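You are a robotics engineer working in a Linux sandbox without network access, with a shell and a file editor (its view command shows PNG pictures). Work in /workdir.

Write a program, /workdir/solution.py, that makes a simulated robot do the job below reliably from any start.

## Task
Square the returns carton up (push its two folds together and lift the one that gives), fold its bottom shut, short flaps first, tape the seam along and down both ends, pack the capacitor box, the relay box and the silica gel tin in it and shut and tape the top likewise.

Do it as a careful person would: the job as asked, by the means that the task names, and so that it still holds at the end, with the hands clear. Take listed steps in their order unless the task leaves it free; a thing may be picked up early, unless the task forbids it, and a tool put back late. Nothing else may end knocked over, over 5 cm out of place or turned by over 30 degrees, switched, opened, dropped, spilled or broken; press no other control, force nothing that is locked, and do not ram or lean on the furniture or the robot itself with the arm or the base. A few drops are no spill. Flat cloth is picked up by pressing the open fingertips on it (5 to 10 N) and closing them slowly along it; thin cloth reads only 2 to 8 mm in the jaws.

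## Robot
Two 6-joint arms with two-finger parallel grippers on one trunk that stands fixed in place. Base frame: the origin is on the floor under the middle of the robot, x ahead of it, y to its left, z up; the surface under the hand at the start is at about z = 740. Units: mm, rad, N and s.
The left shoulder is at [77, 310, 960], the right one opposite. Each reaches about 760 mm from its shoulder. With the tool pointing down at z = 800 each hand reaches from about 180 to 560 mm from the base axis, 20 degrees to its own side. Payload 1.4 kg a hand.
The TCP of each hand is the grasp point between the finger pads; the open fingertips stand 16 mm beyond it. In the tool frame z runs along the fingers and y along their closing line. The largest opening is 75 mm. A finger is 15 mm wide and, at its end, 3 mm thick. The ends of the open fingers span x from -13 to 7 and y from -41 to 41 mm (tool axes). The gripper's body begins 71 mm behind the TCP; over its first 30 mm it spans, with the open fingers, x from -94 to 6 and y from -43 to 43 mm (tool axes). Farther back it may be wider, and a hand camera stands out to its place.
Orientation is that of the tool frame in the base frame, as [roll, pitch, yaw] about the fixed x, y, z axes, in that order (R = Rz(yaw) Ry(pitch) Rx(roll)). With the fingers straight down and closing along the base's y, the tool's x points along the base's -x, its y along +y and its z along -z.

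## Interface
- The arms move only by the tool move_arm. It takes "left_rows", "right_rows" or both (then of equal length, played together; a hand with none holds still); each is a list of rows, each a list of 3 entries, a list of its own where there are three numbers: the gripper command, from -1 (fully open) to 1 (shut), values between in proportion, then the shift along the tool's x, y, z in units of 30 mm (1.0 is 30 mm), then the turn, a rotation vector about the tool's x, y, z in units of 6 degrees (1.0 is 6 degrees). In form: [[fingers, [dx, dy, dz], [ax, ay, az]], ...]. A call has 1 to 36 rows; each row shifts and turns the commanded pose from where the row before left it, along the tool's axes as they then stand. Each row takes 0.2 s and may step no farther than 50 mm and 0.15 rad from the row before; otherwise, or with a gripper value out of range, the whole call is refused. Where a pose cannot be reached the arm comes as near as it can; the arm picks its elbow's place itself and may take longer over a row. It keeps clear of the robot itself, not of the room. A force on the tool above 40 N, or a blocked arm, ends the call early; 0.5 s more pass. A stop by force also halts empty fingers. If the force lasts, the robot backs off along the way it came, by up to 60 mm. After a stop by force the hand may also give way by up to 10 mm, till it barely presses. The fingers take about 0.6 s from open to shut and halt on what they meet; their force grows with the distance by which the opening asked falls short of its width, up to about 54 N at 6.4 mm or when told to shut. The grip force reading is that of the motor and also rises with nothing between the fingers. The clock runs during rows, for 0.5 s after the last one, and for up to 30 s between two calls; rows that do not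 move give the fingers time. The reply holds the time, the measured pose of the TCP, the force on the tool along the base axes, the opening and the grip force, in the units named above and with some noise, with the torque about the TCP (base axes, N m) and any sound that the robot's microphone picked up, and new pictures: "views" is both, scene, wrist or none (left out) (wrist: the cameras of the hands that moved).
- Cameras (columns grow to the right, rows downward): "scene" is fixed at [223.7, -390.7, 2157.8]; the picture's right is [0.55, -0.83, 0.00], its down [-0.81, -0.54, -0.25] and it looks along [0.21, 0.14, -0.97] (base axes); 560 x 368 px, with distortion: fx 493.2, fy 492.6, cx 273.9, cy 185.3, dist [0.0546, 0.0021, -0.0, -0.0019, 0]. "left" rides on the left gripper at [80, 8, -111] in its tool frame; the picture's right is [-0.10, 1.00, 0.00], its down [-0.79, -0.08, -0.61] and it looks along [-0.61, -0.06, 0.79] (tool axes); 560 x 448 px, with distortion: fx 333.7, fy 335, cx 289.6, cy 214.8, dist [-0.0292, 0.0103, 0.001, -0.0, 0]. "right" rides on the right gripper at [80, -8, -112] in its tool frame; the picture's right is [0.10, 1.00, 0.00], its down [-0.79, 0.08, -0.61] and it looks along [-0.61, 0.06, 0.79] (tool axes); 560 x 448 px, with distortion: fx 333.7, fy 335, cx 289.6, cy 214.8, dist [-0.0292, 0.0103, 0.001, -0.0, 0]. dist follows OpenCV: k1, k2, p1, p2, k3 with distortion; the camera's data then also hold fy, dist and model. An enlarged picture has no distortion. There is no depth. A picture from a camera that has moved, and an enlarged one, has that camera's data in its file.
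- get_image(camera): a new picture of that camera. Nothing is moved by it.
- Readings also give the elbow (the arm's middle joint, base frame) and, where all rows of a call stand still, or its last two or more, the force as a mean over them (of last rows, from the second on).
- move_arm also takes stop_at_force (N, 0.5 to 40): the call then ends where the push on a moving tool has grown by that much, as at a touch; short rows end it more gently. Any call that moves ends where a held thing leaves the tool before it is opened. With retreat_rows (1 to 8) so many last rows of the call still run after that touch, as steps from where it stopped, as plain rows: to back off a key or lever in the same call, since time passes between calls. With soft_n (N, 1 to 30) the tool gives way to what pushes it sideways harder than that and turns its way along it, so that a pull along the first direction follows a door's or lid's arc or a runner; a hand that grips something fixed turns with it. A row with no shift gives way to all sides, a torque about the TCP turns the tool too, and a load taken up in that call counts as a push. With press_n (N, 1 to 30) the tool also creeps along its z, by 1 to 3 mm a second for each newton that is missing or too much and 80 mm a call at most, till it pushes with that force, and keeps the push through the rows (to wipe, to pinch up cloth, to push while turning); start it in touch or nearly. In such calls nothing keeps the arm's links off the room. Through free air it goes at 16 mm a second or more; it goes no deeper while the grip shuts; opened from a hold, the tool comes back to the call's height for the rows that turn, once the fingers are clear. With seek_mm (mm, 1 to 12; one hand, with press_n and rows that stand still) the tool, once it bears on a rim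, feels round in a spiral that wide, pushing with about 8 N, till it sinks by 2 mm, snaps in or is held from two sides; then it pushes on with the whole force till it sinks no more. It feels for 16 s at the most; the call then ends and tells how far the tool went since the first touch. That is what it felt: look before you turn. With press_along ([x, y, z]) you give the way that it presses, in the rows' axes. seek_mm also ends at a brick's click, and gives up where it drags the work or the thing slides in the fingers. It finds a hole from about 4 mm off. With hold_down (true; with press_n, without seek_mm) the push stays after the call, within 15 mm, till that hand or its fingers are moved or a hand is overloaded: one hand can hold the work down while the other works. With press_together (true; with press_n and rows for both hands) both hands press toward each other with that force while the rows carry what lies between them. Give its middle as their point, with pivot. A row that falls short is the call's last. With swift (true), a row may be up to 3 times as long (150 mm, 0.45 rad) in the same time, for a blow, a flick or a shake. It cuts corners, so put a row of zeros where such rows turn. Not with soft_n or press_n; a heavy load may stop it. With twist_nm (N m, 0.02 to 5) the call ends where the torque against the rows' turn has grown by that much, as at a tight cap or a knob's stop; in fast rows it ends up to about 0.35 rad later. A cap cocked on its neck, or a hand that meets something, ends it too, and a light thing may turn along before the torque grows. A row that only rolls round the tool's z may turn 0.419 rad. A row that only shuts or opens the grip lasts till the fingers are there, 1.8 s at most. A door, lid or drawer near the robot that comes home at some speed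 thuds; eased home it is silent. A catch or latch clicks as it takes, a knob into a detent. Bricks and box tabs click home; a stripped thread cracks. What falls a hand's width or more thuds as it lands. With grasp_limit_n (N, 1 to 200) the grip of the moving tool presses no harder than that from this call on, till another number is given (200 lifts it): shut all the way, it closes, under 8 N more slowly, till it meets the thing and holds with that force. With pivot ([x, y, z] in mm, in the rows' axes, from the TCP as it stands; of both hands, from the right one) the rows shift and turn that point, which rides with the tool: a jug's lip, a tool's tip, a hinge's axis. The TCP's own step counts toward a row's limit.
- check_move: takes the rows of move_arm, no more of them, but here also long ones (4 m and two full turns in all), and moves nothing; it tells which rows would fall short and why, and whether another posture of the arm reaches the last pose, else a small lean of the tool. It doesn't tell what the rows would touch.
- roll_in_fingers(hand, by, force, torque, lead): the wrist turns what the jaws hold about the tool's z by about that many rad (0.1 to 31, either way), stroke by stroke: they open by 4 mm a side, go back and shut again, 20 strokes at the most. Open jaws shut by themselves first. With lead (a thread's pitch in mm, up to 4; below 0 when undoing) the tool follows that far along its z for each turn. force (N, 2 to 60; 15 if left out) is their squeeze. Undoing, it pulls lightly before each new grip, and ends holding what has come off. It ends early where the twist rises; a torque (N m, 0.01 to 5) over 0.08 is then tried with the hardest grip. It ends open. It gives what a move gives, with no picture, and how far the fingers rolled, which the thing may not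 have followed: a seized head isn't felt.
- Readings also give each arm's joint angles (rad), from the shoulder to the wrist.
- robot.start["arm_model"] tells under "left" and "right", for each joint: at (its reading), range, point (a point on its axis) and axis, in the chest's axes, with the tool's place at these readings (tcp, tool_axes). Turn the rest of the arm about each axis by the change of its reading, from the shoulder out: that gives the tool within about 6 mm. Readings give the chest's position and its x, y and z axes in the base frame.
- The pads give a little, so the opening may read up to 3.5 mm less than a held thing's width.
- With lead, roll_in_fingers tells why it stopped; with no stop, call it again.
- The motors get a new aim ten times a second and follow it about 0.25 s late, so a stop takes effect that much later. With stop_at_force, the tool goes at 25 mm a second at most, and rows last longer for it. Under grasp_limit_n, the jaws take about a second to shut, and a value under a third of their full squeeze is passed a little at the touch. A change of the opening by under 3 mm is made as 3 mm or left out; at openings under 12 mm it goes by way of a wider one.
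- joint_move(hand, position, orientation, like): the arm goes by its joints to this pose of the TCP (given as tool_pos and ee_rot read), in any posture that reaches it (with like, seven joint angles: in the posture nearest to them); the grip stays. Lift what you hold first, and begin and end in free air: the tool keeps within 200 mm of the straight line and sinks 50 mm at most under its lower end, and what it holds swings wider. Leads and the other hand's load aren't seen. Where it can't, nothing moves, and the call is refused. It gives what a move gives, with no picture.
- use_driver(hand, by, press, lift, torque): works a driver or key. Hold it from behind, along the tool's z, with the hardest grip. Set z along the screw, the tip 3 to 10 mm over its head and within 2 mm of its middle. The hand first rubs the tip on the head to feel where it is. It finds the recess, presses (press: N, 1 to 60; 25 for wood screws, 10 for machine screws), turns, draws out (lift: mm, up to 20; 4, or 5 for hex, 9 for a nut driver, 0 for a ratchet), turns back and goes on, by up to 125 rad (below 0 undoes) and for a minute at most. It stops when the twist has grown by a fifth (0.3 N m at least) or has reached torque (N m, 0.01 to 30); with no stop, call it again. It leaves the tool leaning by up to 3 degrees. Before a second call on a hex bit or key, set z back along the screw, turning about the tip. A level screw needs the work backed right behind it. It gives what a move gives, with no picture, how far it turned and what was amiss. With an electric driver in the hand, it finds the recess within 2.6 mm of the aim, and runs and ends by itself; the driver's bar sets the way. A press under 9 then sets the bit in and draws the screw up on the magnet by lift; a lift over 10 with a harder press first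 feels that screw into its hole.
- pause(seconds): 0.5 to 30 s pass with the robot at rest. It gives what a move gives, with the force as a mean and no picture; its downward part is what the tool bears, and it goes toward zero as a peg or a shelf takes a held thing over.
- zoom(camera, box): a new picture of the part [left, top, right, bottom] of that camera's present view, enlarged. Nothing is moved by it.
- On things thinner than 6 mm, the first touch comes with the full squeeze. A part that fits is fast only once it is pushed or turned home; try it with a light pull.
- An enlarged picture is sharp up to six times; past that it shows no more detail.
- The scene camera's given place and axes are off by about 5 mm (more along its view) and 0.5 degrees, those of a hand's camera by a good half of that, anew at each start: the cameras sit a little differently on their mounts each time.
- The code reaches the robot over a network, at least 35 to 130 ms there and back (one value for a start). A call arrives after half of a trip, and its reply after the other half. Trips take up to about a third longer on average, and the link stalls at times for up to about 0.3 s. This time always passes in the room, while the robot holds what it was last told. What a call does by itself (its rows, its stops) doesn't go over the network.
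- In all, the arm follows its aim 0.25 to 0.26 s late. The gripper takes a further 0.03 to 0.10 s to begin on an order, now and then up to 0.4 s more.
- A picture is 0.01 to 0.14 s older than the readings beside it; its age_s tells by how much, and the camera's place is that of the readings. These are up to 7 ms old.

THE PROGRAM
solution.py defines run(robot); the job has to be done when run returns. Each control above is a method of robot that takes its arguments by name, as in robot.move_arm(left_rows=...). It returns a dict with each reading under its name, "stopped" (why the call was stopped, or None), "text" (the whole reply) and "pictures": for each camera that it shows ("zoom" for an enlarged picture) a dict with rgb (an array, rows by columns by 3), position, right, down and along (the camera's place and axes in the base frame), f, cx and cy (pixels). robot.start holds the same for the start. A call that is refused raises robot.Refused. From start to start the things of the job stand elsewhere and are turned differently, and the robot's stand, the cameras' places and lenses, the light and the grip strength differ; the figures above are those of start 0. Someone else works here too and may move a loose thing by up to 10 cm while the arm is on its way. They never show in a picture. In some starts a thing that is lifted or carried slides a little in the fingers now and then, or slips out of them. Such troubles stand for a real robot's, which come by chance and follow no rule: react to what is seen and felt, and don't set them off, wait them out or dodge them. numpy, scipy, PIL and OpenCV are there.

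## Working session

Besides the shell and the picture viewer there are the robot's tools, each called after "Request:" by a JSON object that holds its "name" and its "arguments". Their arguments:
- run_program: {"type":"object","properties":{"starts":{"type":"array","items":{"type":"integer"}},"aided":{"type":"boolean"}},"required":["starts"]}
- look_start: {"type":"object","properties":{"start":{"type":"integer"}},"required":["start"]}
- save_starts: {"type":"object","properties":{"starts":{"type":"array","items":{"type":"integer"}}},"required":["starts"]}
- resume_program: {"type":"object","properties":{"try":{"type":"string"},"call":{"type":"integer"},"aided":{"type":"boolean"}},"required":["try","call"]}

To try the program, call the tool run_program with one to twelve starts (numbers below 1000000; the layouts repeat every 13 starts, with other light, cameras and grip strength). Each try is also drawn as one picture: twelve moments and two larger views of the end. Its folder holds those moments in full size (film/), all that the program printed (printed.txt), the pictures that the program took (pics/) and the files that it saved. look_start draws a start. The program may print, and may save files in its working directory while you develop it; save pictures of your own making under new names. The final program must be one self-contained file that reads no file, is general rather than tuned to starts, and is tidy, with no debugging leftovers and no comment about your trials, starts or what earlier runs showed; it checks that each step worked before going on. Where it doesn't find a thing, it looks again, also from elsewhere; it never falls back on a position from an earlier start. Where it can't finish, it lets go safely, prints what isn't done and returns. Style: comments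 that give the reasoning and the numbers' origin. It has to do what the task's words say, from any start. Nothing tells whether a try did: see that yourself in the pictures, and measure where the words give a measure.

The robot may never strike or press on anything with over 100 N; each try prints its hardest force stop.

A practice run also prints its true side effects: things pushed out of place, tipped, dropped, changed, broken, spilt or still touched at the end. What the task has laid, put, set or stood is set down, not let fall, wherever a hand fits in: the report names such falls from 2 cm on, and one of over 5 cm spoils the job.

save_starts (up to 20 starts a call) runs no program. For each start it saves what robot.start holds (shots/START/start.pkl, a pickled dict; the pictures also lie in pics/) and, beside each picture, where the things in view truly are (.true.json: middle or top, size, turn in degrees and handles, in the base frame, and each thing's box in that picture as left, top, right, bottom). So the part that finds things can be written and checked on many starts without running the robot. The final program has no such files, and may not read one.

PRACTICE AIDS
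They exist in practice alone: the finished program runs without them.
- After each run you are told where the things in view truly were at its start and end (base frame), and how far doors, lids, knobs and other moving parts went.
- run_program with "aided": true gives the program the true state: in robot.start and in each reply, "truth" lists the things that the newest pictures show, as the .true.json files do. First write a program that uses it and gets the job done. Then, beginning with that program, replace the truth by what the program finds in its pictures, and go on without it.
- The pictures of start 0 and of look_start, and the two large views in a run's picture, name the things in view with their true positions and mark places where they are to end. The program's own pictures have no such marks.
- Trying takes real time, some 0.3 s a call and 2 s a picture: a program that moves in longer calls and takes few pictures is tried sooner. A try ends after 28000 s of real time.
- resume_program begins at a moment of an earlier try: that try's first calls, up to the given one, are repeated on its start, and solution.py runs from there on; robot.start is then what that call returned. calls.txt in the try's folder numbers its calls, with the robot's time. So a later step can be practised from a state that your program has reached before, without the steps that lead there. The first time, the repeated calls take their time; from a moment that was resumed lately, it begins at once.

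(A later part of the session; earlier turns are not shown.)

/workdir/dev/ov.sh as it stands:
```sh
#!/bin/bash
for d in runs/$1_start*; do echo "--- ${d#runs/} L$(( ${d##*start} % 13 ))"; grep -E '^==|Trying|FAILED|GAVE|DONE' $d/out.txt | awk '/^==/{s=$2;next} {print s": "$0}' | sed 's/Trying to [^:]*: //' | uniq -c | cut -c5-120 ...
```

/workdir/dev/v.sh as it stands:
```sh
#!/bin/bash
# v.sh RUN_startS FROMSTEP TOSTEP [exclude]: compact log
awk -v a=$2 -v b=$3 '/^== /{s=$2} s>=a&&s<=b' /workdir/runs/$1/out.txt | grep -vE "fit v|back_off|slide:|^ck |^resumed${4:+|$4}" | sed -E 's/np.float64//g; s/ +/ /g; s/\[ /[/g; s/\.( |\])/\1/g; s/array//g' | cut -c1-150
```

Request:
{"name": "run_program", "arguments": {"starts": [157,160,149,152,153,154,156,159], "aided": true}}

```text
start 157: the program ran to its end; ended at 1072 s after 458 calls; force stops 1, the hardest at 41 N; side effects: none; picture: runs/112_start157/film.png
truly, at the start (base frame, mm): returns carton middle [414.0, -127.0, 742.0], turned -115.0 degrees; capacitor box middle [470.0, 149.0, 769.0], turned 34.0 degrees; returns carton inside top [374.0, -108.0, 828.0], turned -115.0 degrees; relay box middle [350.0, 190.0, 766.0], turned -103.0 degrees; silica gel tin middle [309.0, 97.0, 768.0], turned 163.0 degrees; returns carton back wall middle [341.0, -281.0, 752.0], turned to 178.0 degrees (shut 90.0, open 0.0); returns carton back bottom flap middle [257.0, -240.0, 752.0], turned to 0.0 degrees (shut 90.0, open 0.0); returns board middle [348.0, 191.0, 744.0], turned -103.0 degrees; returns carton front bottom flap middle [330.0, -87.0, 742.0], turned to 0.0 degrees (shut 90.0, open 0.0); returns carton right wall middle [326.0, -312.0, 745.0], turned to 2.0 degrees (shut 90.0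, open 0.0); returns carton left wall middle [429.0, -95.0, 749.0], turned to 2.0 degrees (shut 90.0, open 0.0); returns carton right bottom flap middle [245.0, -274.0, 745.0], turned to -0.0 degrees (shut 90.0, open 0.0); returns carton left bottom flap middle [348.0, -57.0, 749.0], turned to 0.0 degrees (shut 90.0, open 0.0); returns carton back top flap middle [426.0, -321.0, 752.0], turned to 0.0 degrees (shut 90.0, open 0.0); returns carton front top flap middle [499.0, -168.0, 742.0], turned to 0.0 degrees (shut 90.0, open 0.0); returns carton right top flap middle [407.0, -351.0, 745.0], turned to -0.0 degrees (shut 90.0, open 0.0)
truly, at the end (base frame, mm): returns carton middle [387.0, -357.0, 876.0], turned 11.0 degrees; capacitor box middle [470.0, 149.0, 769.0], turned 34.0 degrees; returns carton inside top [371.0, -272.0, 921.0], turned 11.0 degrees; relay box middle [350.0, 190.0, 766.0], turned -103.0 degrees; silica gel tin middle [309.0, 97.0, 768.0], turned 163.0 degrees; returns carton left wall middle [299.0, -298.0, 876.0], turned to 57.1 degrees (shut 90.0, open 0.0); returns carton left bottom flap middle [299.0, -298.0, 966.0], turned to 0.7 degrees (shut 90.0, open 0.0); returns carton left top flap middle [299.0, -298.0, 787.0], turned to 0.6 degrees (shut 90.0, open 0.0); returns carton back bottom flap middle [450.0, -195.0, 970.0], turned to -0.4 degrees (shut 90.0, open 0.0); returns carton front bottom flap middle [387.0, -357.0, 970.0], turned to 0.2 degrees (shut 90.0, open 0.0); returns carton front top flap middle [387.0, -357.0, 783.0], turned to -0.3 degrees (shut 90.0, open 0.0); returns carton back wall middle [450.0, -195.0, 876.0], turned to 122.9 degrees (shut 90.0, open 0.0); returns carton right bottom flap middle [537.0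, -254.0, 966.0], turned to 1.4 degrees (shut 90.0, open 0.0); returns carton back top flap middle [450.0, -196.0, 783.0], turned to 0.3 degrees (shut 90.0, open 0.0); returns carton right wall middle [538.0, -254.0, 876.0], turned to 57.1 degrees (shut 90.0, open 0.0); returns carton right top flap middle [538.0, -254.0, 787.0], turned to -0.1 degrees (shut 90.0, open 0.0)
truly, parts that move: returns carton back wall turns from 90 (shut) to 0 (open) degrees: 178 at the start, 57.6 to 178 on the way, 122.9 at the end; returns carton back bottom flap turns from 90 (shut) to 0 (open) degrees: 0 at the start, -10.5 to 5.1 on the way, -0.4 at the end; returns carton front bottom flap turns from 90 (shut) to 0 (open) degrees: 0 at the start, 0 to 0.2 on the way, 0.2 at the end; returns carton right wall turns from 90 (shut) to 0 (open) degrees: 2 at the start, 2 to 122.4 on the way, 57.1 at the end; returns carton left wall turns from 90 (shut) to 0 (open) degrees: 2 at the start, 2 to 122.4 on the way, 57.1 at the end; returns carton right bottom flap turns from 90 (shut) to 0 (open) degrees: -0 at the start, -0.4 to 1.9 on the way, 1.4 at the end; returns carton left bottom flap turns from 90 (shut) to 0 (open) degrees: 0 at the start, 0 to 0.8 on the way, 0.7 at the end; returns carton back top flap turns from 90 (shut) to 0 (open) degrees: 0 at the start, 0 to 1.1 on the way, 0.3 at the end

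start 160: the program ran to its end; ended at 1025 s after 526 calls; force stops 0; side effects: none; picture: runs/112_start160/film.png
truly, at the start (base frame, mm): returns carton middle [429.0, -274.0, 742.0], turned -98.0 degrees; capacitor box middle [499.0, -38.0, 769.0], turned -115.0 degrees; returns carton inside top [385.0, -268.0, 828.0], turned -98.0 degrees; relay box middle [448.0, 64.0, 766.0], turned -110.0 degrees; silica gel tin middle [293.0, 137.0, 763.0], turned 147.0 degrees; returns carton front bottom flap middle [336.0, -261.0, 742.0], turned to 0.0 degrees (shut 90.0, open 0.0); returns carton left bottom flap middle [345.0, -227.0, 749.0], turned to 0.0 degrees (shut 90.0, open 0.0); returns carton back bottom flap middle [312.0, -429.0, 752.0], turned to 0.0 degrees (shut 90.0, open 0.0); returns carton left wall middle [434.0, -239.0, 749.0], turned to 2.0 degrees (shut 90.0, open 0.0); returns carton back wall middle [405.0, -442.0, 752.0], turned to 178.0 degrees (shut 90.0, open 0.0); returns carton left top flap middle [523.0, -252.0, 749.0], turned to 0.0 degrees (shut 90.0, open 0.0); returns carton front top flap middle [522.0, -288.0, 742.0], turned to 0.0 degrees (shut 90.0, open 0.0); returns carton back top flap middle [498.0, -456.0, 752.0], turned to 0.0 degrees (shut 90.0, open 0.0); returns board middle [446.0, 65.0, 744.0], turned -110.0 degrees
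truly, at the end (base frame, mm): returns carton middle [528.0, -215.0, 792.0], turned -90.0 degrees; capacitor box middle [410.0, -188.0, 768.0], turned -90.0 degrees; relay box middle [483.0, -176.0, 765.0], turned -89.0 degrees; silica gel tin middle [430.0, -287.0, 771.0], turned 5.0 degrees; returns carton right top flap middle [441.0, -339.0, 882.0], turned to -0.0 degrees (shut 90.0, open 0.0); returns carton back top flap middle [353.0, -219.0, 886.0], turned to -1.5 degrees (shut 90.0, open 0.0); returns carton front top flap middle [528.0, -215.0, 886.0], turned to 0.3 degrees (shut 90.0, open 0.0); returns carton left top flap middle [441.0, -94.0, 882.0], turned to -1.1 degrees (shut 90.0, open 0.0); returns carton right wall middle [440.0, -339.0, 792.0], turned to 88.5 degrees (shut 90.0, open 0.0); returns carton back wall middle [354.0, -219.0, 792.0], turned to 91.5 degrees (shut 90.0, open 0.0); returns carton right bottom flap middle [440.0, -296.0, 745.0], turned to 89.8 degrees (shut 90.0, open 0.0); returns carton front bottom flap middle [485.0, -215.0, 742.0], turned to 90.1 degrees (shut 90.0, open 0.0); returns carton left wall middle [441.0, -95.0, 792.0], turned to 88.5 degrees (shut 90.0, open 0.0); returns carton left bottom flap middle [442.0, -138.0, 745.0], turned to 89.8 degrees (shut 90.0, open 0.0); returns board middle [446.0, 65.0, 744.0], turned -110.0 degrees; leaflet middle [822.0, -344.0, 873.0], turned -73.0 degrees
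truly, parts that move: returns carton front bottom flap turns from 90 (shut) to 0 (open) degrees: 0 at the start, -9.9 to 90.3 on the way, 90.1 at the end; returns carton left bottom flap turns from 90 (shut) to 0 (open) degrees: 0 at the start, -19.2 to 123.4 on the way, 89.8 at the end; returns carton back bottom flap turns from 90 (shut) to 0 (open) degrees: 0 at the start, -11.2 to 90.3 on the way, 90.1 at the end; returns carton left wall turns from 90 (shut) to 0 (open) degrees: 2 at the start, 2 to 130.8 on the way, 88.5 at the end; returns carton back wall turns from 90 (shut) to 0 (open) degrees: 178 at the start, 49.2 to 178 on the way, 91.5 at the end; returns carton left top flap turns from 90 (shut) to 0 (open) degrees: 0 at the start, -1.3 to 1.4 on the way, -1.1 at the end; returns carton front top flap turns from 90 (shut) to 0 (open) degrees: 0 at the start, -1.7 to 9.6 on the way, 0.3 at the end; returns carton back top flap turns from 90 (shut) to 0 (open) degrees: 0 at the start, -1.9 to 4 on the way, -1.5 at the end

start 149: the program ran to its end; ended at 1120 s after 564 calls; force stops 0; side effects: none; picture: runs/112_start149/film.png
truly, at the start (base frame, mm): returns carton middle [491.0, -7.0, 742.0], turned -85.0 degrees; capacitor box middle [599.0, 328.0, 769.0], turned -21.0 degrees; returns carton inside top [446.0, -11.0, 828.0], turned -85.0 degrees; relay box middle [494.0, 263.0, 766.0], turned -79.0 degrees; silica gel tin middle [611.0, 190.0, 769.0], turned -178.0 degrees; returns carton back bottom flap middle [412.0, -184.0, 752.0], turned to 0.0 degrees (shut 90.0, open 0.0); returns carton front bottom flap middle [397.0, -15.0, 742.0], turned to 0.0 degrees (shut 90.0, open 0.0); returns carton left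 bottom flap middle [398.0, 21.0, 749.0], turned to 0.0 degrees (shut 90.0, open 0.0); returns carton back wall middle [505.0, -176.0, 752.0], turned to 178.0 degrees (shut 90.0, open 0.0); returns carton left wall middle [488.0, 28.0, 749.0], turned to 2.0 degrees (shut 90.0, open 0.0); returns carton back top flap middle [599.0, -168.0, 752.0], turned to 0.0 degrees (shut 90.0, open 0.0); returns carton front top flap middle [584.0, 1.0, 742.0], turned to 0.0 degrees (shut 90.0, open 0.0); returns carton left top flap middle [578.0, 36.0, 749.0], turned to 0.0 degrees (shut 90.0, open 0.0); returns board middle [492.0, 263.0, 744.0], turned -79.0 degrees
truly, at the end (base frame, mm): returns carton middle [537.0, -166.0, 792.0], turned -84.0 degrees; capacitor box middle [418.0, -153.0, 768.0], turned -82.0 degrees; returns carton inside top [451.0, -175.0, 748.0], turned -84.0 degrees; relay box middle [490.0, -138.0, 765.0], turned 98.0 degrees; silica gel tin middle [451.0, -230.0, 771.0], turned -6.0 degrees; returns carton right top flap middle [464.0, -298.0, 882.0], turned to 1.4 degrees (shut 90.0, open 0.0); returns carton front top flap middle [537.0, -166.0, 886.0], turned to 0.3 degrees (shut 90.0, open 0.0); returns carton back top flap middle [365.0, -190.0, 886.0], turned to 0.2 degrees (shut 90.0, open 0.0); returns carton left top flap middle [439.0, -62.0, 882.0], turned to 6.4 degrees (shut 90.0, open 0.0); returns carton right wall middle [463.0, -299.0, 792.0], turned to 88.0 degrees (shut 90.0, open 0.0); returns carton back wall middle [365.0, -190.0, 792.0], turned to 92.0 degrees (shut 90.0, open 0.0); returns carton right bottom flap middle [458.0, -257.0, 746.0], turned to 89.9 degrees (shut 90.0, open 0.0); returns carton back bottom flap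 middle [408.0, -185.0, 742.0], turned to 90.1 degrees (shut 90.0, open 0.0); returns carton front bottom flap middle [494.0, -171.0, 742.0], turned to 90.1 degrees (shut 90.0, open 0.0); returns carton left wall middle [439.0, -57.0, 792.0], turned to 88.0 degrees (shut 90.0, open 0.0); returns carton left bottom flap middle [444.0, -100.0, 746.0], turned to 89.9 degrees (shut 90.0, open 0.0)
truly, parts that move: returns carton back bottom flap turns from 90 (shut) to 0 (open) degrees: 0 at the start, -11.3 to 90.3 on the way, 90.1 at the end; returns carton front bottom flap turns from 90 (shut) to 0 (open) degrees: 0 at the start, -8.8 to 90.3 on the way, 90.1 at the end; returns carton left bottom flap turns from 90 (shut) to 0 (open) degrees: 0 at the start, -18.6 to 122.7 on the way, 89.9 at the end; returns carton back wall turns from 90 (shut) to 0 (open) degrees: 178 at the start, 51.4 to 178 on the way, 92 at the end; returns carton left wall turns from 90 (shut) to 0 (open) degrees: 2 at the start, 2 to 128.6 on the way, 88 at the end; returns carton back top flap turns from 90 (shut) to 0 (open) degrees: 0 at the start, 0 to 3.8 on the way, 0.2 at the end; returns carton front top flap turns from 90 (shut) to 0 (open) degrees: 0 at the start, -3 to 1.2 on the way, 0.3 at the end; returns carton left top flap turns from 90 (shut) to 0 (open) degrees: 0 at the start, 0 to 12.6 on the way, 6.4 at the end

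start 152: the program ran to its end; ended at 1006 s after 497 calls; force stops 0; side effects: none; picture: runs/112_start152/film.png
truly, at the start (base frame, mm): returns carton middle [453.0, -290.0, 742.0], turned -6.0 degrees; capacitor box middle [602.0, 11.0, 768.0], turned -33.0 degrees; returns carton inside top [449.0, -335.0, 828.0], turned -6.0 degrees; relay box middle [466.0, 74.0, 766.0], turned -95.0 degrees; silica gel tin middle [348.0, 63.0, 771.0], turned 110.0 degrees; returns carton left wall middle [418.0, -287.0, 749.0], turned to 2.0 degrees (shut 90.0, open 0.0); returns carton left bottom flap middle [409.0, -376.0, 749.0], turned to 0.0 degrees (shut 90.0, open 0.0); returns carton left top flap middle [427.0, -197.0, 749.0], turned to 0.0 degrees (shut 90.0, open 0.0); returns carton front bottom flap middle [444.0, -384.0, 742.0], turned to 0.0 degrees (shut 90.0, open 0.0); returns carton front top flap middle [462.0, -197.0, 742.0], turned to 0.0 degrees (shut 90.0, open 0.0); returns board middle [464.0, 74.0, 744.0], turned -95.0 degrees; returns carton back wall middle [622.0, -307.0, 752.0], turned to 178.0 degrees (shut 90.0, open 0.0); returns carton back bottom flap middle [613.0, -400.0, 752.0], turned to 0.0 degrees (shut 90.0, open 0.0)
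truly, at the end (base frame, mm): returns carton middle [508.0, -161.0, 792.0], turned -84.0 degrees; capacitor box middle [385.0, -132.0, 768.0], turned -86.0 degrees; returns carton inside top [422.0, -170.0, 748.0], turned -84.0 degrees; relay box middle [461.0, -135.0, 765.0], turned 96.0 degrees; silica gel tin middle [421.0, -223.0, 772.0], turned 10.0 degrees; returns carton right top flap middle [435.0, -293.0, 882.0], turned to 0.3 degrees (shut 90.0, open 0.0); returns carton front top flap middle [508.0, -161.0, 886.0], turned to -0.0 degrees (shut 90.0, open 0.0); returns carton back top flap middle [336.0, -183.0, 886.0], turned to -0.4 degrees (shut 90.0, open 0.0); returns carton left top flap middle [409.0, -51.0, 882.0], turned to 0.3 degrees (shut 90.0, open 0.0); returns carton right wall middle [435.0, -293.0, 792.0], turned to 88.8 degrees (shut 90.0, open 0.0); returns carton back wall middle [336.0, -183.0, 792.0], turned to 91.2 degrees (shut 90.0, open 0.0); returns carton right bottom flap middle [430.0, -250.0, 746.0], turned to 89.8 degrees (shut 90.0, open 0.0); returns carton front bottom flap middle [465.0, -166.0, 742.0], turned to 90.1 degrees (shut 90.0, open 0.0); returns carton back bottom flap middle [379.0, -178.0, 742.0], turned to 90.1 degrees (shut 90.0, open 0.0); returns carton left wall middle [409.0, -51.0, 792.0], turned to 88.8 degrees (shut 90.0, open 0.0); returns carton left bottom flap middle [415.0, -94.0, 745.0], turned to 89.8 degrees (shut 90.0, open 0.0)
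truly, parts that move: returns carton left wall turns from 90 (shut) to 0 (open) degrees: 2 at the start, 2 to 127.5 on the way, 88.8 at the end; returns carton left bottom flap turns from 90 (shut) to 0 (open) degrees: 0 at the start, -19 to 118.7 on the way, 89.8 at the end; returns carton left top flap turns from 90 (shut) to 0 (open) degrees: 0 at the start, 0 to 0.4 on the way, 0.3 at the end; returns carton front bottom flap turns from 90 (shut) to 0 (open) degrees: 0 at the start, -10.4 to 90.3 on the way, 90.1 at the end; returns carton front top flap turns from 90 (shut) to 0 (open) degrees: 0 at the start, -2.2 to 5.9 on the way, -0 at the end; returns carton back wall turns from 90 (shut) to 0 (open) degrees: 178 at the start, 52.5 to 178 on the way, 91.2 at the end; returns carton back bottom flap turns from 90 (shut) to 0 (open) degrees: 0 at the start, -10.9 to 90.3 on the way, 90.1 at the end; returns carton back top flap turns from 90 (shut) to 0 (open) degrees: 0 at the start, -0.4 to 4.7 on the way, -0.4 at the end

start 153: the program ran to its end; ended at 983 s after 509 calls; force stops 0; side effects: none; picture: runs/112_start153/film.png
truly, at the start (base frame, mm): returns carton middle [425.0, -95.0, 742.0], turned -68.0 degrees; capacitor box middle [579.0, 131.0, 769.0], turned 138.0 degrees; returns carton inside top [383.0, -112.0, 828.0], turned -68.0 degrees; relay box middle [448.0, 200.0, 766.0], turned -92.0 degrees; silica gel tin middle [369.0, 128.0, 771.0], turned -112.0 degrees; returns carton left bottom flap middle [328.0, -96.0, 749.0], turned to 0.0 degrees (shut 90.0, open 0.0); returns carton front bottom flap middle [337.0, -130.0, 742.0], turned to 0.0 degrees (shut 90.0, open 0.0); returns carton left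 wall middle [412.0, -63.0, 749.0], turned to 2.0 degrees (shut 90.0, open 0.0); returns board middle [446.0, 200.0, 744.0], turned -92.0 degrees; returns carton left top flap middle [495.0, -29.0, 749.0], turned to 0.0 degrees (shut 90.0, open 0.0); returns carton back bottom flap middle [400.0, -288.0, 752.0], turned to 0.0 degrees (shut 90.0, open 0.0); returns carton front top flap middle [512.0, -61.0, 742.0], turned to 0.0 degrees (shut 90.0, open 0.0); returns carton back wall middle [487.0, -253.0, 752.0], turned to 178.0 degrees (shut 90.0, open 0.0); returns carton back top flap middle [574.0, -219.0, 752.0], turned to 0.0 degrees (shut 90.0, open 0.0)
truly, at the end (base frame, mm): returns carton middle [513.0, -175.0, 792.0], turned -87.0 degrees; relay box middle [466.0, -142.0, 765.0], turned -87.0 degrees; silica gel tin middle [423.0, -234.0, 771.0], turned 162.0 degrees; returns carton right top flap middle [434.0, -304.0, 882.0], turned to -0.0 degrees (shut 90.0, open 0.0); returns carton front top flap middle [513.0, -175.0, 886.0], turned to 0.1 degrees (shut 90.0, open 0.0); returns carton back top flap middle [339.0, -190.0, 886.0], turned to -0.3 degrees (shut 90.0, open 0.0); returns carton left top flap middle [419.0, -61.0, 882.0], turned to -0.0 degrees (shut 90.0, open 0.0); returns carton right wall middle [433.0, -304.0, 792.0], turned to 88.6 degrees (shut 90.0, open 0.0); returns carton back wall middle [340.0, -190.0, 792.0], turned to 91.4 degrees (shut 90.0, open 0.0); returns carton right bottom flap middle [430.0, -261.0, 746.0], turned to 89.9 degrees (shut 90.0, open 0.0); returns carton back bottom flap middle [383.0, -187.0, 742.0], turned to 90.2 degrees (shut 90.0, open 0.0); returns carton front bottom flap middle [470.0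, -178.0, 742.0], turned to 90.2 degrees (shut 90.0, open 0.0); returns carton left wall middle [419.0, -61.0, 792.0], turned to 88.6 degrees (shut 90.0, open 0.0); returns board middle [446.0, 200.0, 744.0], turned -92.0 degrees; red tape gun middle [428.0, -536.0, 769.0], turned 48.0 degrees
truly, parts that move: returns carton left bottom flap turns from 90 (shut) to 0 (open) degrees: 0 at the start, -18.7 to 127 on the way, 89.9 at the end; returns carton front bottom flap turns from 90 (shut) to 0 (open) degrees: 0 at the start, -10.3 to 90.3 on the way, 90.2 at the end; returns carton left wall turns from 90 (shut) to 0 (open) degrees: 2 at the start, 2 to 129.6 on the way, 88.6 at the end; returns carton left top flap turns from 90 (shut) to 0 (open) degrees: 0 at the start, 0 to 0 on the way, -0 at the end; returns carton back bottom flap turns from 90 (shut) to 0 (open) degrees: 0 at the start, -10.9 to 90.3 on the way, 90.2 at the end; returns carton front top flap turns from 90 (shut) to 0 (open) degrees: 0 at the start, -1 to 5.9 on the way, 0.1 at the end; returns carton back wall turns from 90 (shut) to 0 (open) degrees: 178 at the start, 50.4 to 178 on the way, 91.4 at the end; returns carton back top flap turns from 90 (shut) to 0 (open) degrees: 0 at the start, -0.3 to 4 on the way, -0.3 at the end

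start 154: the program ran to its end; ended at 970 s after 491 calls; force stops 0; side effects: none; picture: runs/112_start154/film.png
truly, at the start (base frame, mm): returns carton middle [520.0, -140.0, 742.0], turned -90.0 degrees; capacitor box middle [646.0, 77.0, 769.0], turned -45.0 degrees; returns carton inside top [475.0, -140.0, 828.0], turned -90.0 degrees; relay box middle [532.0, 140.0, 766.0], turned -90.0 degrees; silica gel tin middle [417.0, 123.0, 771.0], turned 75.0 degrees; returns carton front bottom flap middle [426.0, -140.0, 742.0], turned to 0.0 degrees (shut 90.0, open 0.0); returns carton back bottom flap middle [426.0, -310.0, 752.0], turned to 0.0 degrees (shut 90.0, open 0.0); returns carton left bottom flap middle [430.0, -105.0, 749.0], turned to 0.0 degrees (shut 90.0, open 0.0); returns carton left wall middle [520.0, -105.0, 749.0], turned to 2.0 degrees (shut 90.0, open 0.0); returns carton back wall middle [520.0, -310.0, 752.0], turned to 178.0 degrees (shut 90.0, open 0.0); returns carton front top flap middle [614.0, -140.0, 742.0], turned to 0.0 degrees (shut 90.0, open 0.0); returns carton left top flap middle [610.0, -105.0, 749.0], turned to 0.0 degrees (shut 90.0, open 0.0); returns carton back top flap middle [614.0, -310.0, 752.0], turned to 0.0 degrees (shut 90.0, open 0.0); returns board middle [530.0, 140.0, 744.0], turned -90.0 degrees
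truly, at the end (base frame, mm): returns carton middle [537.0, -176.0, 792.0], turned -84.0 degrees; capacitor box middle [419.0, -152.0, 768.0], turned 98.0 degrees; returns carton inside top [451.0, -184.0, 748.0], turned -84.0 degrees; relay box middle [490.0, -141.0, 765.0], turned 96.0 degrees; silica gel tin middle [450.0, -229.0, 771.0], turned -36.0 degrees; returns carton right top flap middle [463.0, -307.0, 882.0], turned to 1.4 degrees (shut 90.0, open 0.0); returns carton front top flap middle [537.0, -176.0, 886.0], turned to -0.0 degrees (shut 90.0, open 0.0); returns carton back top flap middle [365.0, -197.0, 886.0], turned to 0.4 degrees (shut 90.0, open 0.0); returns carton left top flap middle [439.0, -66.0, 882.0], turned to 1.4 degrees (shut 90.0, open 0.0); returns carton right wall middle [462.0, -308.0, 792.0], turned to 88.4 degrees (shut 90.0, open 0.0); returns carton back wall middle [365.0, -197.0, 792.0], turned to 91.6 degrees (shut 90.0, open 0.0); returns carton right bottom flap middle [457.0, -265.0, 746.0], turned to 89.8 degrees (shut 90.0, open 0.0); returns carton back bottom flap middle [407.0, -193.0, 742.0], turned to 90.1 degrees (shut 90.0, open 0.0); returns carton front bottom flap middle [494.0, -180.0, 742.0], turned to 90.1 degrees (shut 90.0, open 0.0); returns carton left wall middle [439.0, -65.0, 792.0], turned to 88.4 degrees (shut 90.0, open 0.0); returns carton left bottom flap middle [444.0, -108.0, 746.0], turned to 89.8 degrees (shut 90.0, open 0.0)
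truly, parts that move: returns carton front bottom flap turns from 90 (shut) to 0 (open) degrees: 0 at the start, -8.3 to 90.3 on the way, 90.1 at the end; returns carton back bottom flap turns from 90 (shut) to 0 (open) degrees: 0 at the start, -10.8 to 90.3 on the way, 90.1 at the end; returns carton left bottom flap turns from 90 (shut) to 0 (open) degrees: 0 at the start, -19.1 to 124.5 on the way, 89.8 at the end; returns carton left wall turns from 90 (shut) to 0 (open) degrees: 2 at the start, 2 to 128.4 on the way, 88.4 at the end; returns carton back wall turns from 90 (shut) to 0 (open) degrees: 178 at the start, 51.6 to 178 on the way, 91.6 at the end; returns carton front top flap turns from 90 (shut) to 0 (open) degrees: 0 at the start, -2.7 to 6.2 on the way, -0 at the end; returns carton left top flap turns from 90 (shut) to 0 (open) degrees: 0 at the start, 0 to 7.2 on the way, 1.4 at the end; returns carton back top flap turns from 90 (shut) to 0 (open) degrees: 0 at the start, 0 to 3.9 on the way, 0.4 at the end

start 156: the program ran to its end; ended at 994 s after 499 calls; force stops 0; side effects: none; picture: runs/112_start156/film.png
truly, at the start (base frame, mm): returns carton middle [520.0, -148.0, 742.0], turned -115.0 degrees; capacitor box middle [608.0, 157.0, 769.0], turned 88.0 degrees; returns carton inside top [480.0, -129.0, 828.0], turned -115.0 degrees; relay box middle [476.0, 171.0, 766.0], turned -70.0 degrees; silica gel tin middle [333.0, 102.0, 767.0], turned -41.0 degrees; returns carton back bottom flap middle [364.0, -262.0, 752.0], turned to 0.0 degrees (shut 90.0, open 0.0); returns carton front bottom flap middle [435.0, -108.0, 742.0], turned to 0.0 degrees (shut 90.0, open 0.0); returns carton left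 bottom flap middle [453.0, -78.0, 749.0], turned to 0.0 degrees (shut 90.0, open 0.0); returns carton back wall middle [449.0, -302.0, 752.0], turned to 178.0 degrees (shut 90.0, open 0.0); returns carton left wall middle [535.0, -116.0, 749.0], turned to 2.0 degrees (shut 90.0, open 0.0); returns carton back top flap middle [534.0, -341.0, 752.0], turned to 0.0 degrees (shut 90.0, open 0.0); returns board middle [474.0, 170.0, 744.0], turned -70.0 degrees; returns carton front top flap middle [605.0, -187.0, 742.0], turned to 0.0 degrees (shut 90.0, open 0.0); returns carton left top flap middle [617.0, -154.0, 749.0], turned to 0.0 degrees (shut 90.0, open 0.0)
truly, at the end (base frame, mm): returns carton middle [536.0, -175.0, 792.0], turned -85.0 degrees; capacitor box middle [415.0, -145.0, 768.0], turned 96.0 degrees; relay box middle [485.0, -136.0, 765.0], turned 96.0 degrees; silica gel tin middle [443.0, -231.0, 771.0], turned -144.0 degrees; returns carton right top flap middle [460.0, -305.0, 882.0], turned to 1.4 degrees (shut 90.0, open 0.0); returns carton back top flap middle [363.0, -194.0, 886.0], turned to -0.2 degrees (shut 90.0, open 0.0); returns carton front top flap middle [536.0, -175.0, 886.0], turned to 0.0 degrees (shut 90.0, open 0.0); returns carton left top flap middle [439.0, -64.0, 882.0], turned to 1.4 degrees (shut 90.0, open 0.0); returns carton right wall middle [460.0, -306.0, 792.0], turned to 88.6 degrees (shut 90.0, open 0.0); returns carton back wall middle [363.0, -194.0, 792.0], turned to 91.4 degrees (shut 90.0, open 0.0); returns carton right bottom flap middle [455.0, -263.0, 746.0], turned to 89.9 degrees (shut 90.0, open 0.0); returns carton front bottom flap middle [493.0, -179.0, 742.0], turned to 90.1 degrees (shut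 90.0, open 0.0); returns carton left wall middle [438.0, -63.0, 792.0], turned to 88.6 degrees (shut 90.0, open 0.0); red tape gun middle [440.0, -523.0, 769.0], turned 50.0 degrees
truly, parts that move: returns carton back bottom flap turns from 90 (shut) to 0 (open) degrees: 0 at the start, -10.7 to 90.3 on the way, 90.1 at the end; returns carton front bottom flap turns from 90 (shut) to 0 (open) degrees: 0 at the start, -8.4 to 90.3 on the way, 90.1 at the end; returns carton left bottom flap turns from 90 (shut) to 0 (open) degrees: 0 at the start, -19.5 to 121.6 on the way, 89.9 at the end; returns carton back wall turns from 90 (shut) to 0 (open) degrees: 178 at the start, 49.6 to 178 on the way, 91.4 at the end; returns carton left wall turns from 90 (shut) to 0 (open) degrees: 2 at the start, 2 to 130.4 on the way, 88.6 at the end; returns carton back top flap turns from 90 (shut) to 0 (open) degrees: 0 at the start, -0.2 to 3 on the way, -0.2 at the end; returns carton front top flap turns from 90 (shut) to 0 (open) degrees: 0 at the start, -2.5 to 6.4 on the way, 0 at the end; returns carton left top flap turns from 90 (shut) to 0 (open) degrees: 0 at the start, 0 to 1.4 on the way, 1.4 at the end

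start 159: the program ran to its end; ended at 1050 s after 597 calls; force stops 0; side effects: none; picture: runs/112_start159/film.png
truly, at the start (base frame, mm): returns carton middle [476.0, -154.0, 742.0], turned -54.0 degrees; capacitor box middle [585.0, 170.0, 769.0], turned 16.0 degrees; returns carton inside top [440.0, -180.0, 828.0], turned -54.0 degrees; relay box middle [505.0, 101.0, 766.0], turned -76.0 degrees; silica gel tin middle [374.0, 95.0, 771.0], turned 38.0 degrees; returns carton left bottom flap middle [383.0, -178.0, 749.0], turned to 0.0 degrees (shut 90.0, open 0.0); returns carton front bottom flap middle [400.0, -209.0, 742.0], turned to 0.0 degrees (shut 90.0, open 0.0); returns carton left wall middle [456.0, -126.0, 749.0], turned to 2.0 degrees (shut 90.0, open 0.0); returns carton back bottom flap middle [500.0, -347.0, 752.0], turned to 0.0 degrees (shut 90.0, open 0.0); returns carton left top flap middle [529.0, -73.0, 749.0], turned to 0.0 degrees (shut 90.0, open 0.0); returns carton back wall middle [576.0, -292.0, 752.0], turned to 178.0 degrees (shut 90.0, open 0.0); returns carton front top flap middle [552.0, -99.0, 742.0], turned to 0.0 degrees (shut 90.0, open 0.0); returns carton back top flap middle [652.0, -237.0, 752.0], turned to 0.0 degrees (shut 90.0, open 0.0); returns board middle [503.0, 101.0, 744.0], turned -76.0 degrees
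truly, at the end (base frame, mm): returns carton middle [409.0, -223.0, 876.0], turned -41.0 degrees; capacitor box middle [585.0, 170.0, 769.0], turned 16.0 degrees; returns carton inside top [465.0, -157.0, 921.0], turned -41.0 degrees; relay box middle [505.0, 101.0, 766.0], turned -76.0 degrees; silica gel tin middle [374.0, 95.0, 771.0], turned 38.0 degrees; returns carton front bottom flap middle [437.0, -191.0, 927.0], turned to 90.2 degrees (shut 90.0, open 0.0); returns carton right bottom flap middle [527.0, -209.0, 923.0], turned to 90.0 degrees (shut 90.0, open 0.0); returns carton front top flap middle [408.0, -224.0, 783.0], turned to -0.4 degrees (shut 90.0, open 0.0); returns carton left bottom flap middle [406.0, -108.0, 923.0], turned to 90.0 degrees (shut 90.0, open 0.0); returns carton right wall middle [559.0, -238.0, 876.0], turned to 88.5 degrees (shut 90.0, open 0.0); returns carton back bottom flap middle [497.0, -127.0, 927.0], turned to 90.3 degrees (shut 90.0, open 0.0); returns carton left wall middle [374.0, -80.0, 876.0], turned to 88.5 degrees (shut 90.0, open 0.0); returns board middle [503.0, 101.0, 744.0], turned -76.0 degrees; returns carton left top flap middle [374.0, -80.0, 787.0], turned to 0.0 degrees (shut 90.0, open 0.0); returns carton back wall middle [525.0, -94.0, 876.0], turned to 91.5 degrees (shut 90.0, open 0.0); returns carton back top flap middle [524.0, -95.0, 783.0], turned to 1.4 degrees (shut 90.0, open 0.0)
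truly, parts that move: returns carton left bottom flap turns from 90 (shut) to 0 (open) degrees: 0 at the start, -19.1 to 121.9 on the way, 90 at the end; returns carton front bottom flap turns from 90 (shut) to 0 (open) degrees: 0 at the start, -8.3 to 90.3 on the way, 90.2 at the end; returns carton left wall turns from 90 (shut) to 0 (open) degrees: 2 at the start, 2 to 128.8 on the way, 88.5 at the end; returns carton back bottom flap turns from 90 (shut) to 0 (open) degrees: 0 at the start, -10.1 to 90.3 on the way, 90.3 at the end; returns carton left top flap turns from 90 (shut) to 0 (open) degrees: 0 at the start, 0 to 0 on the way, 0 at the end; returns carton back wall turns from 90 (shut) to 0 (open) degrees: 178 at the start, 51.2 to 178 on the way, 91.5 at the end; returns carton front top flap turns from 90 (shut) to 0 (open) degrees: 0 at the start, -2.1 to 7.7 on the way, -0.4 at the end; returns carton back top flap turns from 90 (shut) to 0 (open) degrees: 0 at the start, 0 to 2.5 on the way, 1.4 at the end
```

```bash
cd /workdir; dev/ov.sh 112; dev/v.sh 112_start157 0 3 | head -90
```

```text
--- 112_start149 L6
  1 3: the carton does not stay square.
  1 11: the silica gel tin is not where it was.
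--- 112_start152 L9
--- 112_start153 L10
  1 10: an arm was stopped on its way.
--- 112_start154 L11
--- 112_start156 L0
--- 112_start157 L1
  7 3: the carton could not be brought to where the hands can work on it.
  1 3: GAVE UP square it up
--- 112_start159 L3
  1 7: an arm was stopped on its way.
  6 7: the tape gun is not to be found.
  1 7: GAVE UP tape the bottom
--- 112_start160 L4
  1 7: an arm was stopped on its way.
  1 10: the relay box is not where it was.
== 0 find the things call=0 t=0 real=0 cpu=0
 joints [-1.4 0.5 -0.5 -6.3 -0.4 0.1] [-1.5 -0.3 -0.7 -0.6 0.1 1.6] [18.3 -14.5 0 ] 1.1009612402524636
 rim v003_rim rel([364 190 782],y77) 0.93
 rim v004_rim cap([483 146 788],y34) 0.60
 rim v005_rim cap([353 82 788],y-17) 0.16
 rim v006_rim cap([399 173 788],y-29) 0.19
 rim v007_rim sil([320 82 793],y1) 0.54
 rim v008_rim sil([308 182 793],y-1) 0.21
 rim v009_rim sil([371 62 793],y-1) 0.32
 match_gun G(386,-561,y-13) 1 0.05
 gun G(386,-561,y-13) 1
== 1 open the carton call=54 t=84 real=99 cpu=14
 shove C(500,-260,y12,p0,s2) -> C(500,-260,y12,p0,s2) [(([-160., -100., 10]), ([0.4, 0 , -0.9])), (([160., 100., 10]), ([0.4, 0.3, -0.8]))]
 land:109 STOP t=109 | l [367 -25 744] e=[0 0 0] F=[2 -1 2]
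 land left 744
 land:109 STOP t=111 | r [410 -399 757] e=[0 0 0] F=[-1 -1 -1]
 land right 757
 look t=137 C(503,-251,y11,p0,s2)
 T 
 land:109 STOP t=146 | l [462 -29 736] e=[0 0 0] F=[2 0 2]
 land left 736
 land:109 STOP t=149 | r [547 -476 747] e=[0 0 0] F=[2 0 3]
 land right 747
 lift_fold:107 t=154 | l [457 -33 736] e=[-4 11 -8] F=[1 7 1] | r [546 -429 746] e=[10 -26 4] F=[4 -7 2]
 swing:85 t=157 | l [454 -33 736] e=[-6 24 -15] F=[-3 15 6] | r [550 -421 768] e=[25 -46 6] F=[1 -13 2]
 swing:85 t=161 | l [450 -34 737] e=[-15 37 -25] F=[-5 22 8] | r [549 -416 769] e=[38 -67 4] F=[4 -21 2]
 swing:85 t=162 | l [449 -34 737] e=[-17 40 -28] F=[-6 23 8] | r [549 -414 769] e=[41 -73 3] F=[4 -22 2]
 swing:85 t=166 | l [450 -29 735] e=[-5 9 -4] F=[0 6 4] | r [541 -388 850] e=[10 -17 4] F=[4 -6 2]
 swing:85 t=169 | l [450 -29 735] e=[-5 6 -2] F=[-2 4 2] | r [532 -352 886] e=[8 -13 4] F=[4 -4 2]
 swing:85 t=170 | l [450 -28 735] e=[-5 3 0] F=[-1 4 3] | r [524 -313 906] e=[6 -10 5] F=[2 -4 4]
 swing:85 t=172 | l [450 -28 735] e=[-5 2 0] F=[-1 4 4] | r [515 -269 915] e=[6 -8 6] F=[0 -2 5]
 swing:85 t=174 | l [451 -28 735] e=[-4 2 0] F=[0 1 1] | r [503 -219 906] e=[2 -2 1] F=[-3 -2 2]
 swing:85 t=176 | l [452 -28 735] e=[-4 1 0] F=[-2 2 1] | r [494 -190 891] e=[1 -12 2] F=[0 -4 1]
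 swing:85 t=188 | l [456 -31 736] e=[0 -1 0] F=[0 0 0] | r [504 -234 906] e=[0 1 -1] F=[0 0 -1]
 swing:85 t=191 | l [456 -32 736] e=[0 0 1] F=[0 0 0] | r [515 -292 903] e=[-1 0 -1] F=[-2 0 -1]
 lift_fold:119 t=193 | l [454 -13 760] e=[1 -1 0] F=[2 -1 -1] | r [527 -361 915] e=[-1 0 0] F=[2 1 0]
 look t=199 C(482,-176,y12,p0,s66)
 T [462 -140 742] y12 t0 mid=[469 -171] LW=68
== 2 stand it up call=99 t=199 real=264 cpu=33
 grip take_flaps {'left': (2, 25, -60, -1, -15)}
 take_flaps:132 t=210 | l [380 -222 903] e=[0 0 2] F=[1 -2 -1] w=56.9
 take_flaps:133 t=213 | l [380 -223 907] e=[0 -1 5] F=[1 -1 2] w=2.9
WARN arms -23
 | stopped in row 26 (left hand): the force on the tool passed its limit at 41 N (the readings are from after the stop) (hand on the other arm); the c
 stand_up:227 STOP t=219 | l [409 -239 1038] e=[0 0 0] F=[-6 5 1] w=2.9
WARN arms -11
 leave_flaps:148 t=222 | l [454 -241 1024] e=[-43 -35 33] F=[-30 4 9] w=27.7
 leave_flaps:148 t=224 | l [479 -172 1045] e=[4 1 -5] F=[3 -1 1] w=29.5
 look t=230 C(356,-230,y26,p90,s128)
 T [279 -175 876] y-16 t90 mid=[346 -230] LW=66
== 3 square it up call=111 t=230 real=300 cpu=37
 shove C(450,-190,y5,p90,s128) -> C(450,-190,y5,p90,s128) [(([-124., -67., 151]), ([0.8, 0 , -0.6])), (([124., -67., 151]), ([-0.4, 0.7, -0.6]))]
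 look t=248 C(358,-230,y26,p90,s128)
 T [281 -175 876] y-14 t90 mid=[350 -227] LW=67
 shove C(450,-190,y5,p90,s128) -> C(419,-203,y12,p90,s128) [(([-93., 89., 151]), ([0.7, -0.3, -0.6])), (([-93., -89., 151]), ([0.4, 0.4, -0.8]))]
 look t=274 C(350,-229,y31,p90,s128)
 T [264 -187 876] y-10 t90 mid=[337 -234] LW=67
 shove C(450,-190,y5,p90,s128) -> C(393,-212,y20,p90,s128) [(([-50., 89., 151]), ([0.7, -0.4, -0.6])), (([-50., -89., 151]), ([0.4, 0.4, -0.8]))]
 look t=297 C(352,-245,y35,p90,s128)
 T [258 -213 876] y-7 t90 mid=[332 -258] LW=66
 shove C(450,-190,y5,p90,s128) -> C(394,-222,y22,p90,s128) [(([-124., 67., 151]), ([0.6, -0.7, -0.4])), (([124., 67., 151]), ([-0.4, 0.4, -0.8]))]
 look t=310 C(346,-251,y34,p90,s128)
 T [258 -213 876] y-7 t90 mid=[332 -258] LW=66
 shove C(450,-190,y5,p90,s128) -> C(450,-190,y5,p90,s128) [(([-124., -67., 151]), ([0.8, 0 , -0.6])), (([124., -67., 151]), ([-0.4, 0.7, -0.6]))]
 look t=328 C(349,-250,y35,p90,s128)
 T [263 -213 876] y-4 t90 mid=[340 -253] LW=66
 shove C(450,-190,y5,p90,s128) -> C(378,-233,y26,p90,s128) [(([0., 89., 151]), ([0.7, -0.6, -0.4])), (([0., -89., 151]), ([0 , 0.4, -0.9]))]
 look t=349 C(339,-245,y43,p90,s128)
 T [256 -198 876] y5 t90 mid=[330 -242] LW=54
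Trying to square it up: the carton could not be brought to where the hands can work on it.
 look t=359 C(340,-249,y49,p90,s121)
 T [256 -198 876] y5 t90 mid=[330 -242] LW=54
 match_gun G(385,-559,y-14) 1 0.05
 gun G(385,-559,y-14) 1
 shove C(450,-190,y5,p90,s121) -> C(450,-190,y5,p90,s121) [(([-124., -67., 151]), ([0.6, -0.4, -0.7])), (([124., -67., 151]), ([-0.3, 0.7, -0.6]))]
 look t=390 C(347,-231,y48,p90,s121)
 T [257 -197 876] y6 t90 mid=[338 -229] LW=62
 shove C(450,-190,y5,p90,s121) -> C(416,-204,y19,p90,s121) [(([-93., 89., 151]), ([0.7, -0.4, -0.6])), (([-93., -89., 151]), ([0 , 0.4, -0.9]))]
 look t=408 C(354,-238,y52,p90,s121)
 T [267 -211 876] y12 t90 mid=[350 -235] LW=61
 shove C(450,-190,y5,p90,s121) -> C(407,-211,y26,p90,s121) [(([-50., 89., 151]), ([0.7, -0.4, -0.6])), (([-50., -89., 151]), ([0 , 0.4, -0.9]))]
 look t=425 C(342,-259,y58,p90,s121)
 T [255 -227 876] y16 t90 mid=[337 -253] LW=56
 shove C(450,-190,y5,p90,s121) -> C(396,-224,y31,p90,s121) [(([0., 89., 151]), ([0.7, -0.4, -0.6])), (([0., -89., 151]), ([0 , 0.6, -0.8]))]
 look t=443 C(364,-284,y76,p90,s121)
 T [260 -271 876] y29 t90 mid=[346 -278] LW=56
 shove C(450,-190,y5,p90,s121) -> C(400,-245,y46,p90,s121) [(([50., 89., 151]), ([0.7, -0.6, -0.4])), (([50., -89., 151]), ([0 , 0.6, -0.8]))]
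 look t=454 C(364,-285,y77,p90,s121)
 T [260 -271 876] y29 t90 mid=[346 -278] LW=56
 shove C(450,-190,y5,p90,s121) -> C(385,-261,y59,p90,s121) [(([93., 89., 151]), ([0.7, -0.6, -0.4])), (([93., -89., 151]), ([0.4, 0.7, -0.6]))]
```

```bash
cd /workdir; grep -E "fit v" runs/112_start157/out.txt | sed -n 4,16p | cut -c1-80; dev/v.sh 112_start159 7 7 "@| T " | cut -c1-130 | sed -n 1,60p; ls runs/112_start159/pics | grep png | tail -20 | tr '\n' ' '
```

```text
   fit v011_fit C(390,-209,y-25,p0,s2) 0.031
   fit v012_fit C(503,-251,y11,p0,s2) 0.032
   fit v013_fit C(505,-252,y11,p0,s2) 0.017
   fit v014_fit C(482,-176,y12,p0,s66) 0.025
   fit v015_fit C(481,-177,y12,p0,s66) 0.013
   fit v016_fit C(356,-230,y26,p90,s128) 0.100
   fit v017_fit C(346,-239,y26,p90,s128) 0.226
   fit v018_fit C(358,-230,y26,p90,s128) 0.092
   fit v019_fit C(361,-227,y26,p90,s128) 0.094
   fit v020_fit C(350,-229,y31,p90,s128) 0.080
   fit v021_fit C(350,-229,y31,p90,s128) 0.096
   fit v022_fit C(352,-245,y35,p90,s128) 0.082
   fit v023_fit C(339,-254,y35,p90,s128) 0.083
== 7 tape the bottom call=195 t=457 real=604 cpu=58
 shove C(445,-185,y39,p90,s87) -> C(445,-185,y39,p90,s87) [(([-124., -67., 151]), ([0.8, 0 , -0.6])), (([124., -67., 151]), ([-0.6
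 look t=485 C(437,-188,y42,p90,s87)
 take_gun:138 t=491 | r [429 -679 808] e=[-2 1 1] F=[-2 2 1] w=60.4
 take_gun:139 t=494 | r [430 -680 768] e=[-1 1 1] F=[-1 0 1] w=60.4
 take_gun:140 t=495 | r [430 -680 758] e=[-1 1 1] F=[1 0 0] w=60.4
 take_gun:141 t=497 | r [430 -680 758] e=[-1 1 1] F=[0 0 2] w=21.9
 lift_gun:147 t=499 | r [421 -674 777] e=[-10 6 -8] F=[0 0 -5] w=21.9
 carry_gun:201 t=502 | r [405 -585 779] e=[-5 -4 -3] F=[0 -1 -3] w=21.9
WARN hits right -3 ball 40 row 6 of 7
 put_gun:155 t=504 | r [408 -583 755] e=[-2 -3 3] F=[0 -1 6] w=21.8
WARN hits right -3 ball 40 row 0 of 1
 put_gun:156 t=506 | r [408 -581 752] e=[-2 0 1] F=[-2 1 1] w=59.8
 put_gun:159 t=507 | r [407 -580 823] e=[-3 0 -1] F=[-1 1 -1] w=59.8
 tape:247 t=517 | l [417 -171 931] e=[17 -24 27] F=[0 0 10]
 tape:249 t=519 | l [419 -173 928] e=[24 -31 34] F=[1 0 13] w=47.1
 take_gun:138 t=529 | r [396 -601 799] e=[0 1 1] F=[-2 2 0] w=59.8
 take_gun:139 t=531 | r [395 -601 760] e=[-1 1 1] F=[0 0 0] w=59.8
 take_gun:140 t=533 | r [395 -601 750] e=[0 1 1] F=[0 0 1] w=59.8
 take_gun:141 t=534 | r [395 -601 750] e=[0 2 1] F=[-1 0 2] w=21.8
 lift_gun:147 t=536 | r [391 -607 769] e=[-4 -4 -8] F=[0 -1 -4] w=21.8
 band 1 2
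 | heard: rip
 | heard: rip
 | heard: rip
 | heard: rip
 | heard: rip
 | heard: rip
 | heard: rip
 | heard: rip
 tape:261 t=576 | l [427 -180 987] e=[3 -2 1] F=[2 -3 1] w=47.2
 tape:262 t=579 | l [426 -180 984] e=[2 -1 -2] F=[1 -1 1] w=0.6
 tape:264 t=585 | l [439 -90 930] e=[2 -24 31] F=[-3 3 19]
 | heard: rip
 | heard: rip
 | heard: rip
 | heard: rip
 | heard: rip
 | heard: rip
WARN reach right 0.02 [81 -16.5 131.7 -12.9 -48.5 -37.8]
WARN reach right -0.0 [82 -14.6 134.3 -17.4 -51.7 -42.8]
 | heard: rip
 | heard: rip
 | heard: rip
 | heard: snap
 tape:269 t=623 | l [451 -102 987] e=[3 -2 0] F=[-1 2 0] w=0.6
 | heard: thud stopped in row 12 (right hand): the held thing left the tool; the commanded pose is now the measured one
Trying to tape the bottom: an arm was stopped on its way.
 look t=642 C(456,-165,y50,p90,s87)
 match_gun G(660,-643,y-66) 1 1.8
 match_gun G(662,-641,y-61) 1 1.89
 match_gun G(743,-767,y-56) -1 1.24
 match_gun G(932,-583,y-85) -1 2.22
 match_gun G(945,-536,y-201) 1 1.32
 match_gun G(647,-577,y107) 1 0.09
 match_gun G(981,-424,y100) -1 0.59
 match_gun G(943,-531,y141) 1 2.46
 match_gun G(876,-923,y-187) 1 1.43
 match_gun G(805,-384,y-153) 1 1.0
 match_gun G(1010,-606,y-76) -1 1.44
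596_right.png 598_right.png 600_right.png 602_right.png 604_right.png 605_scene.png 607_right.png 609_right.png 611_right.png 613_right.png 615_right.png 617_right.png 619_right.png 621_right.png 623_right.png 625_right.png 627_right.png 629_right.png 631_right.png 633_right.png 
```

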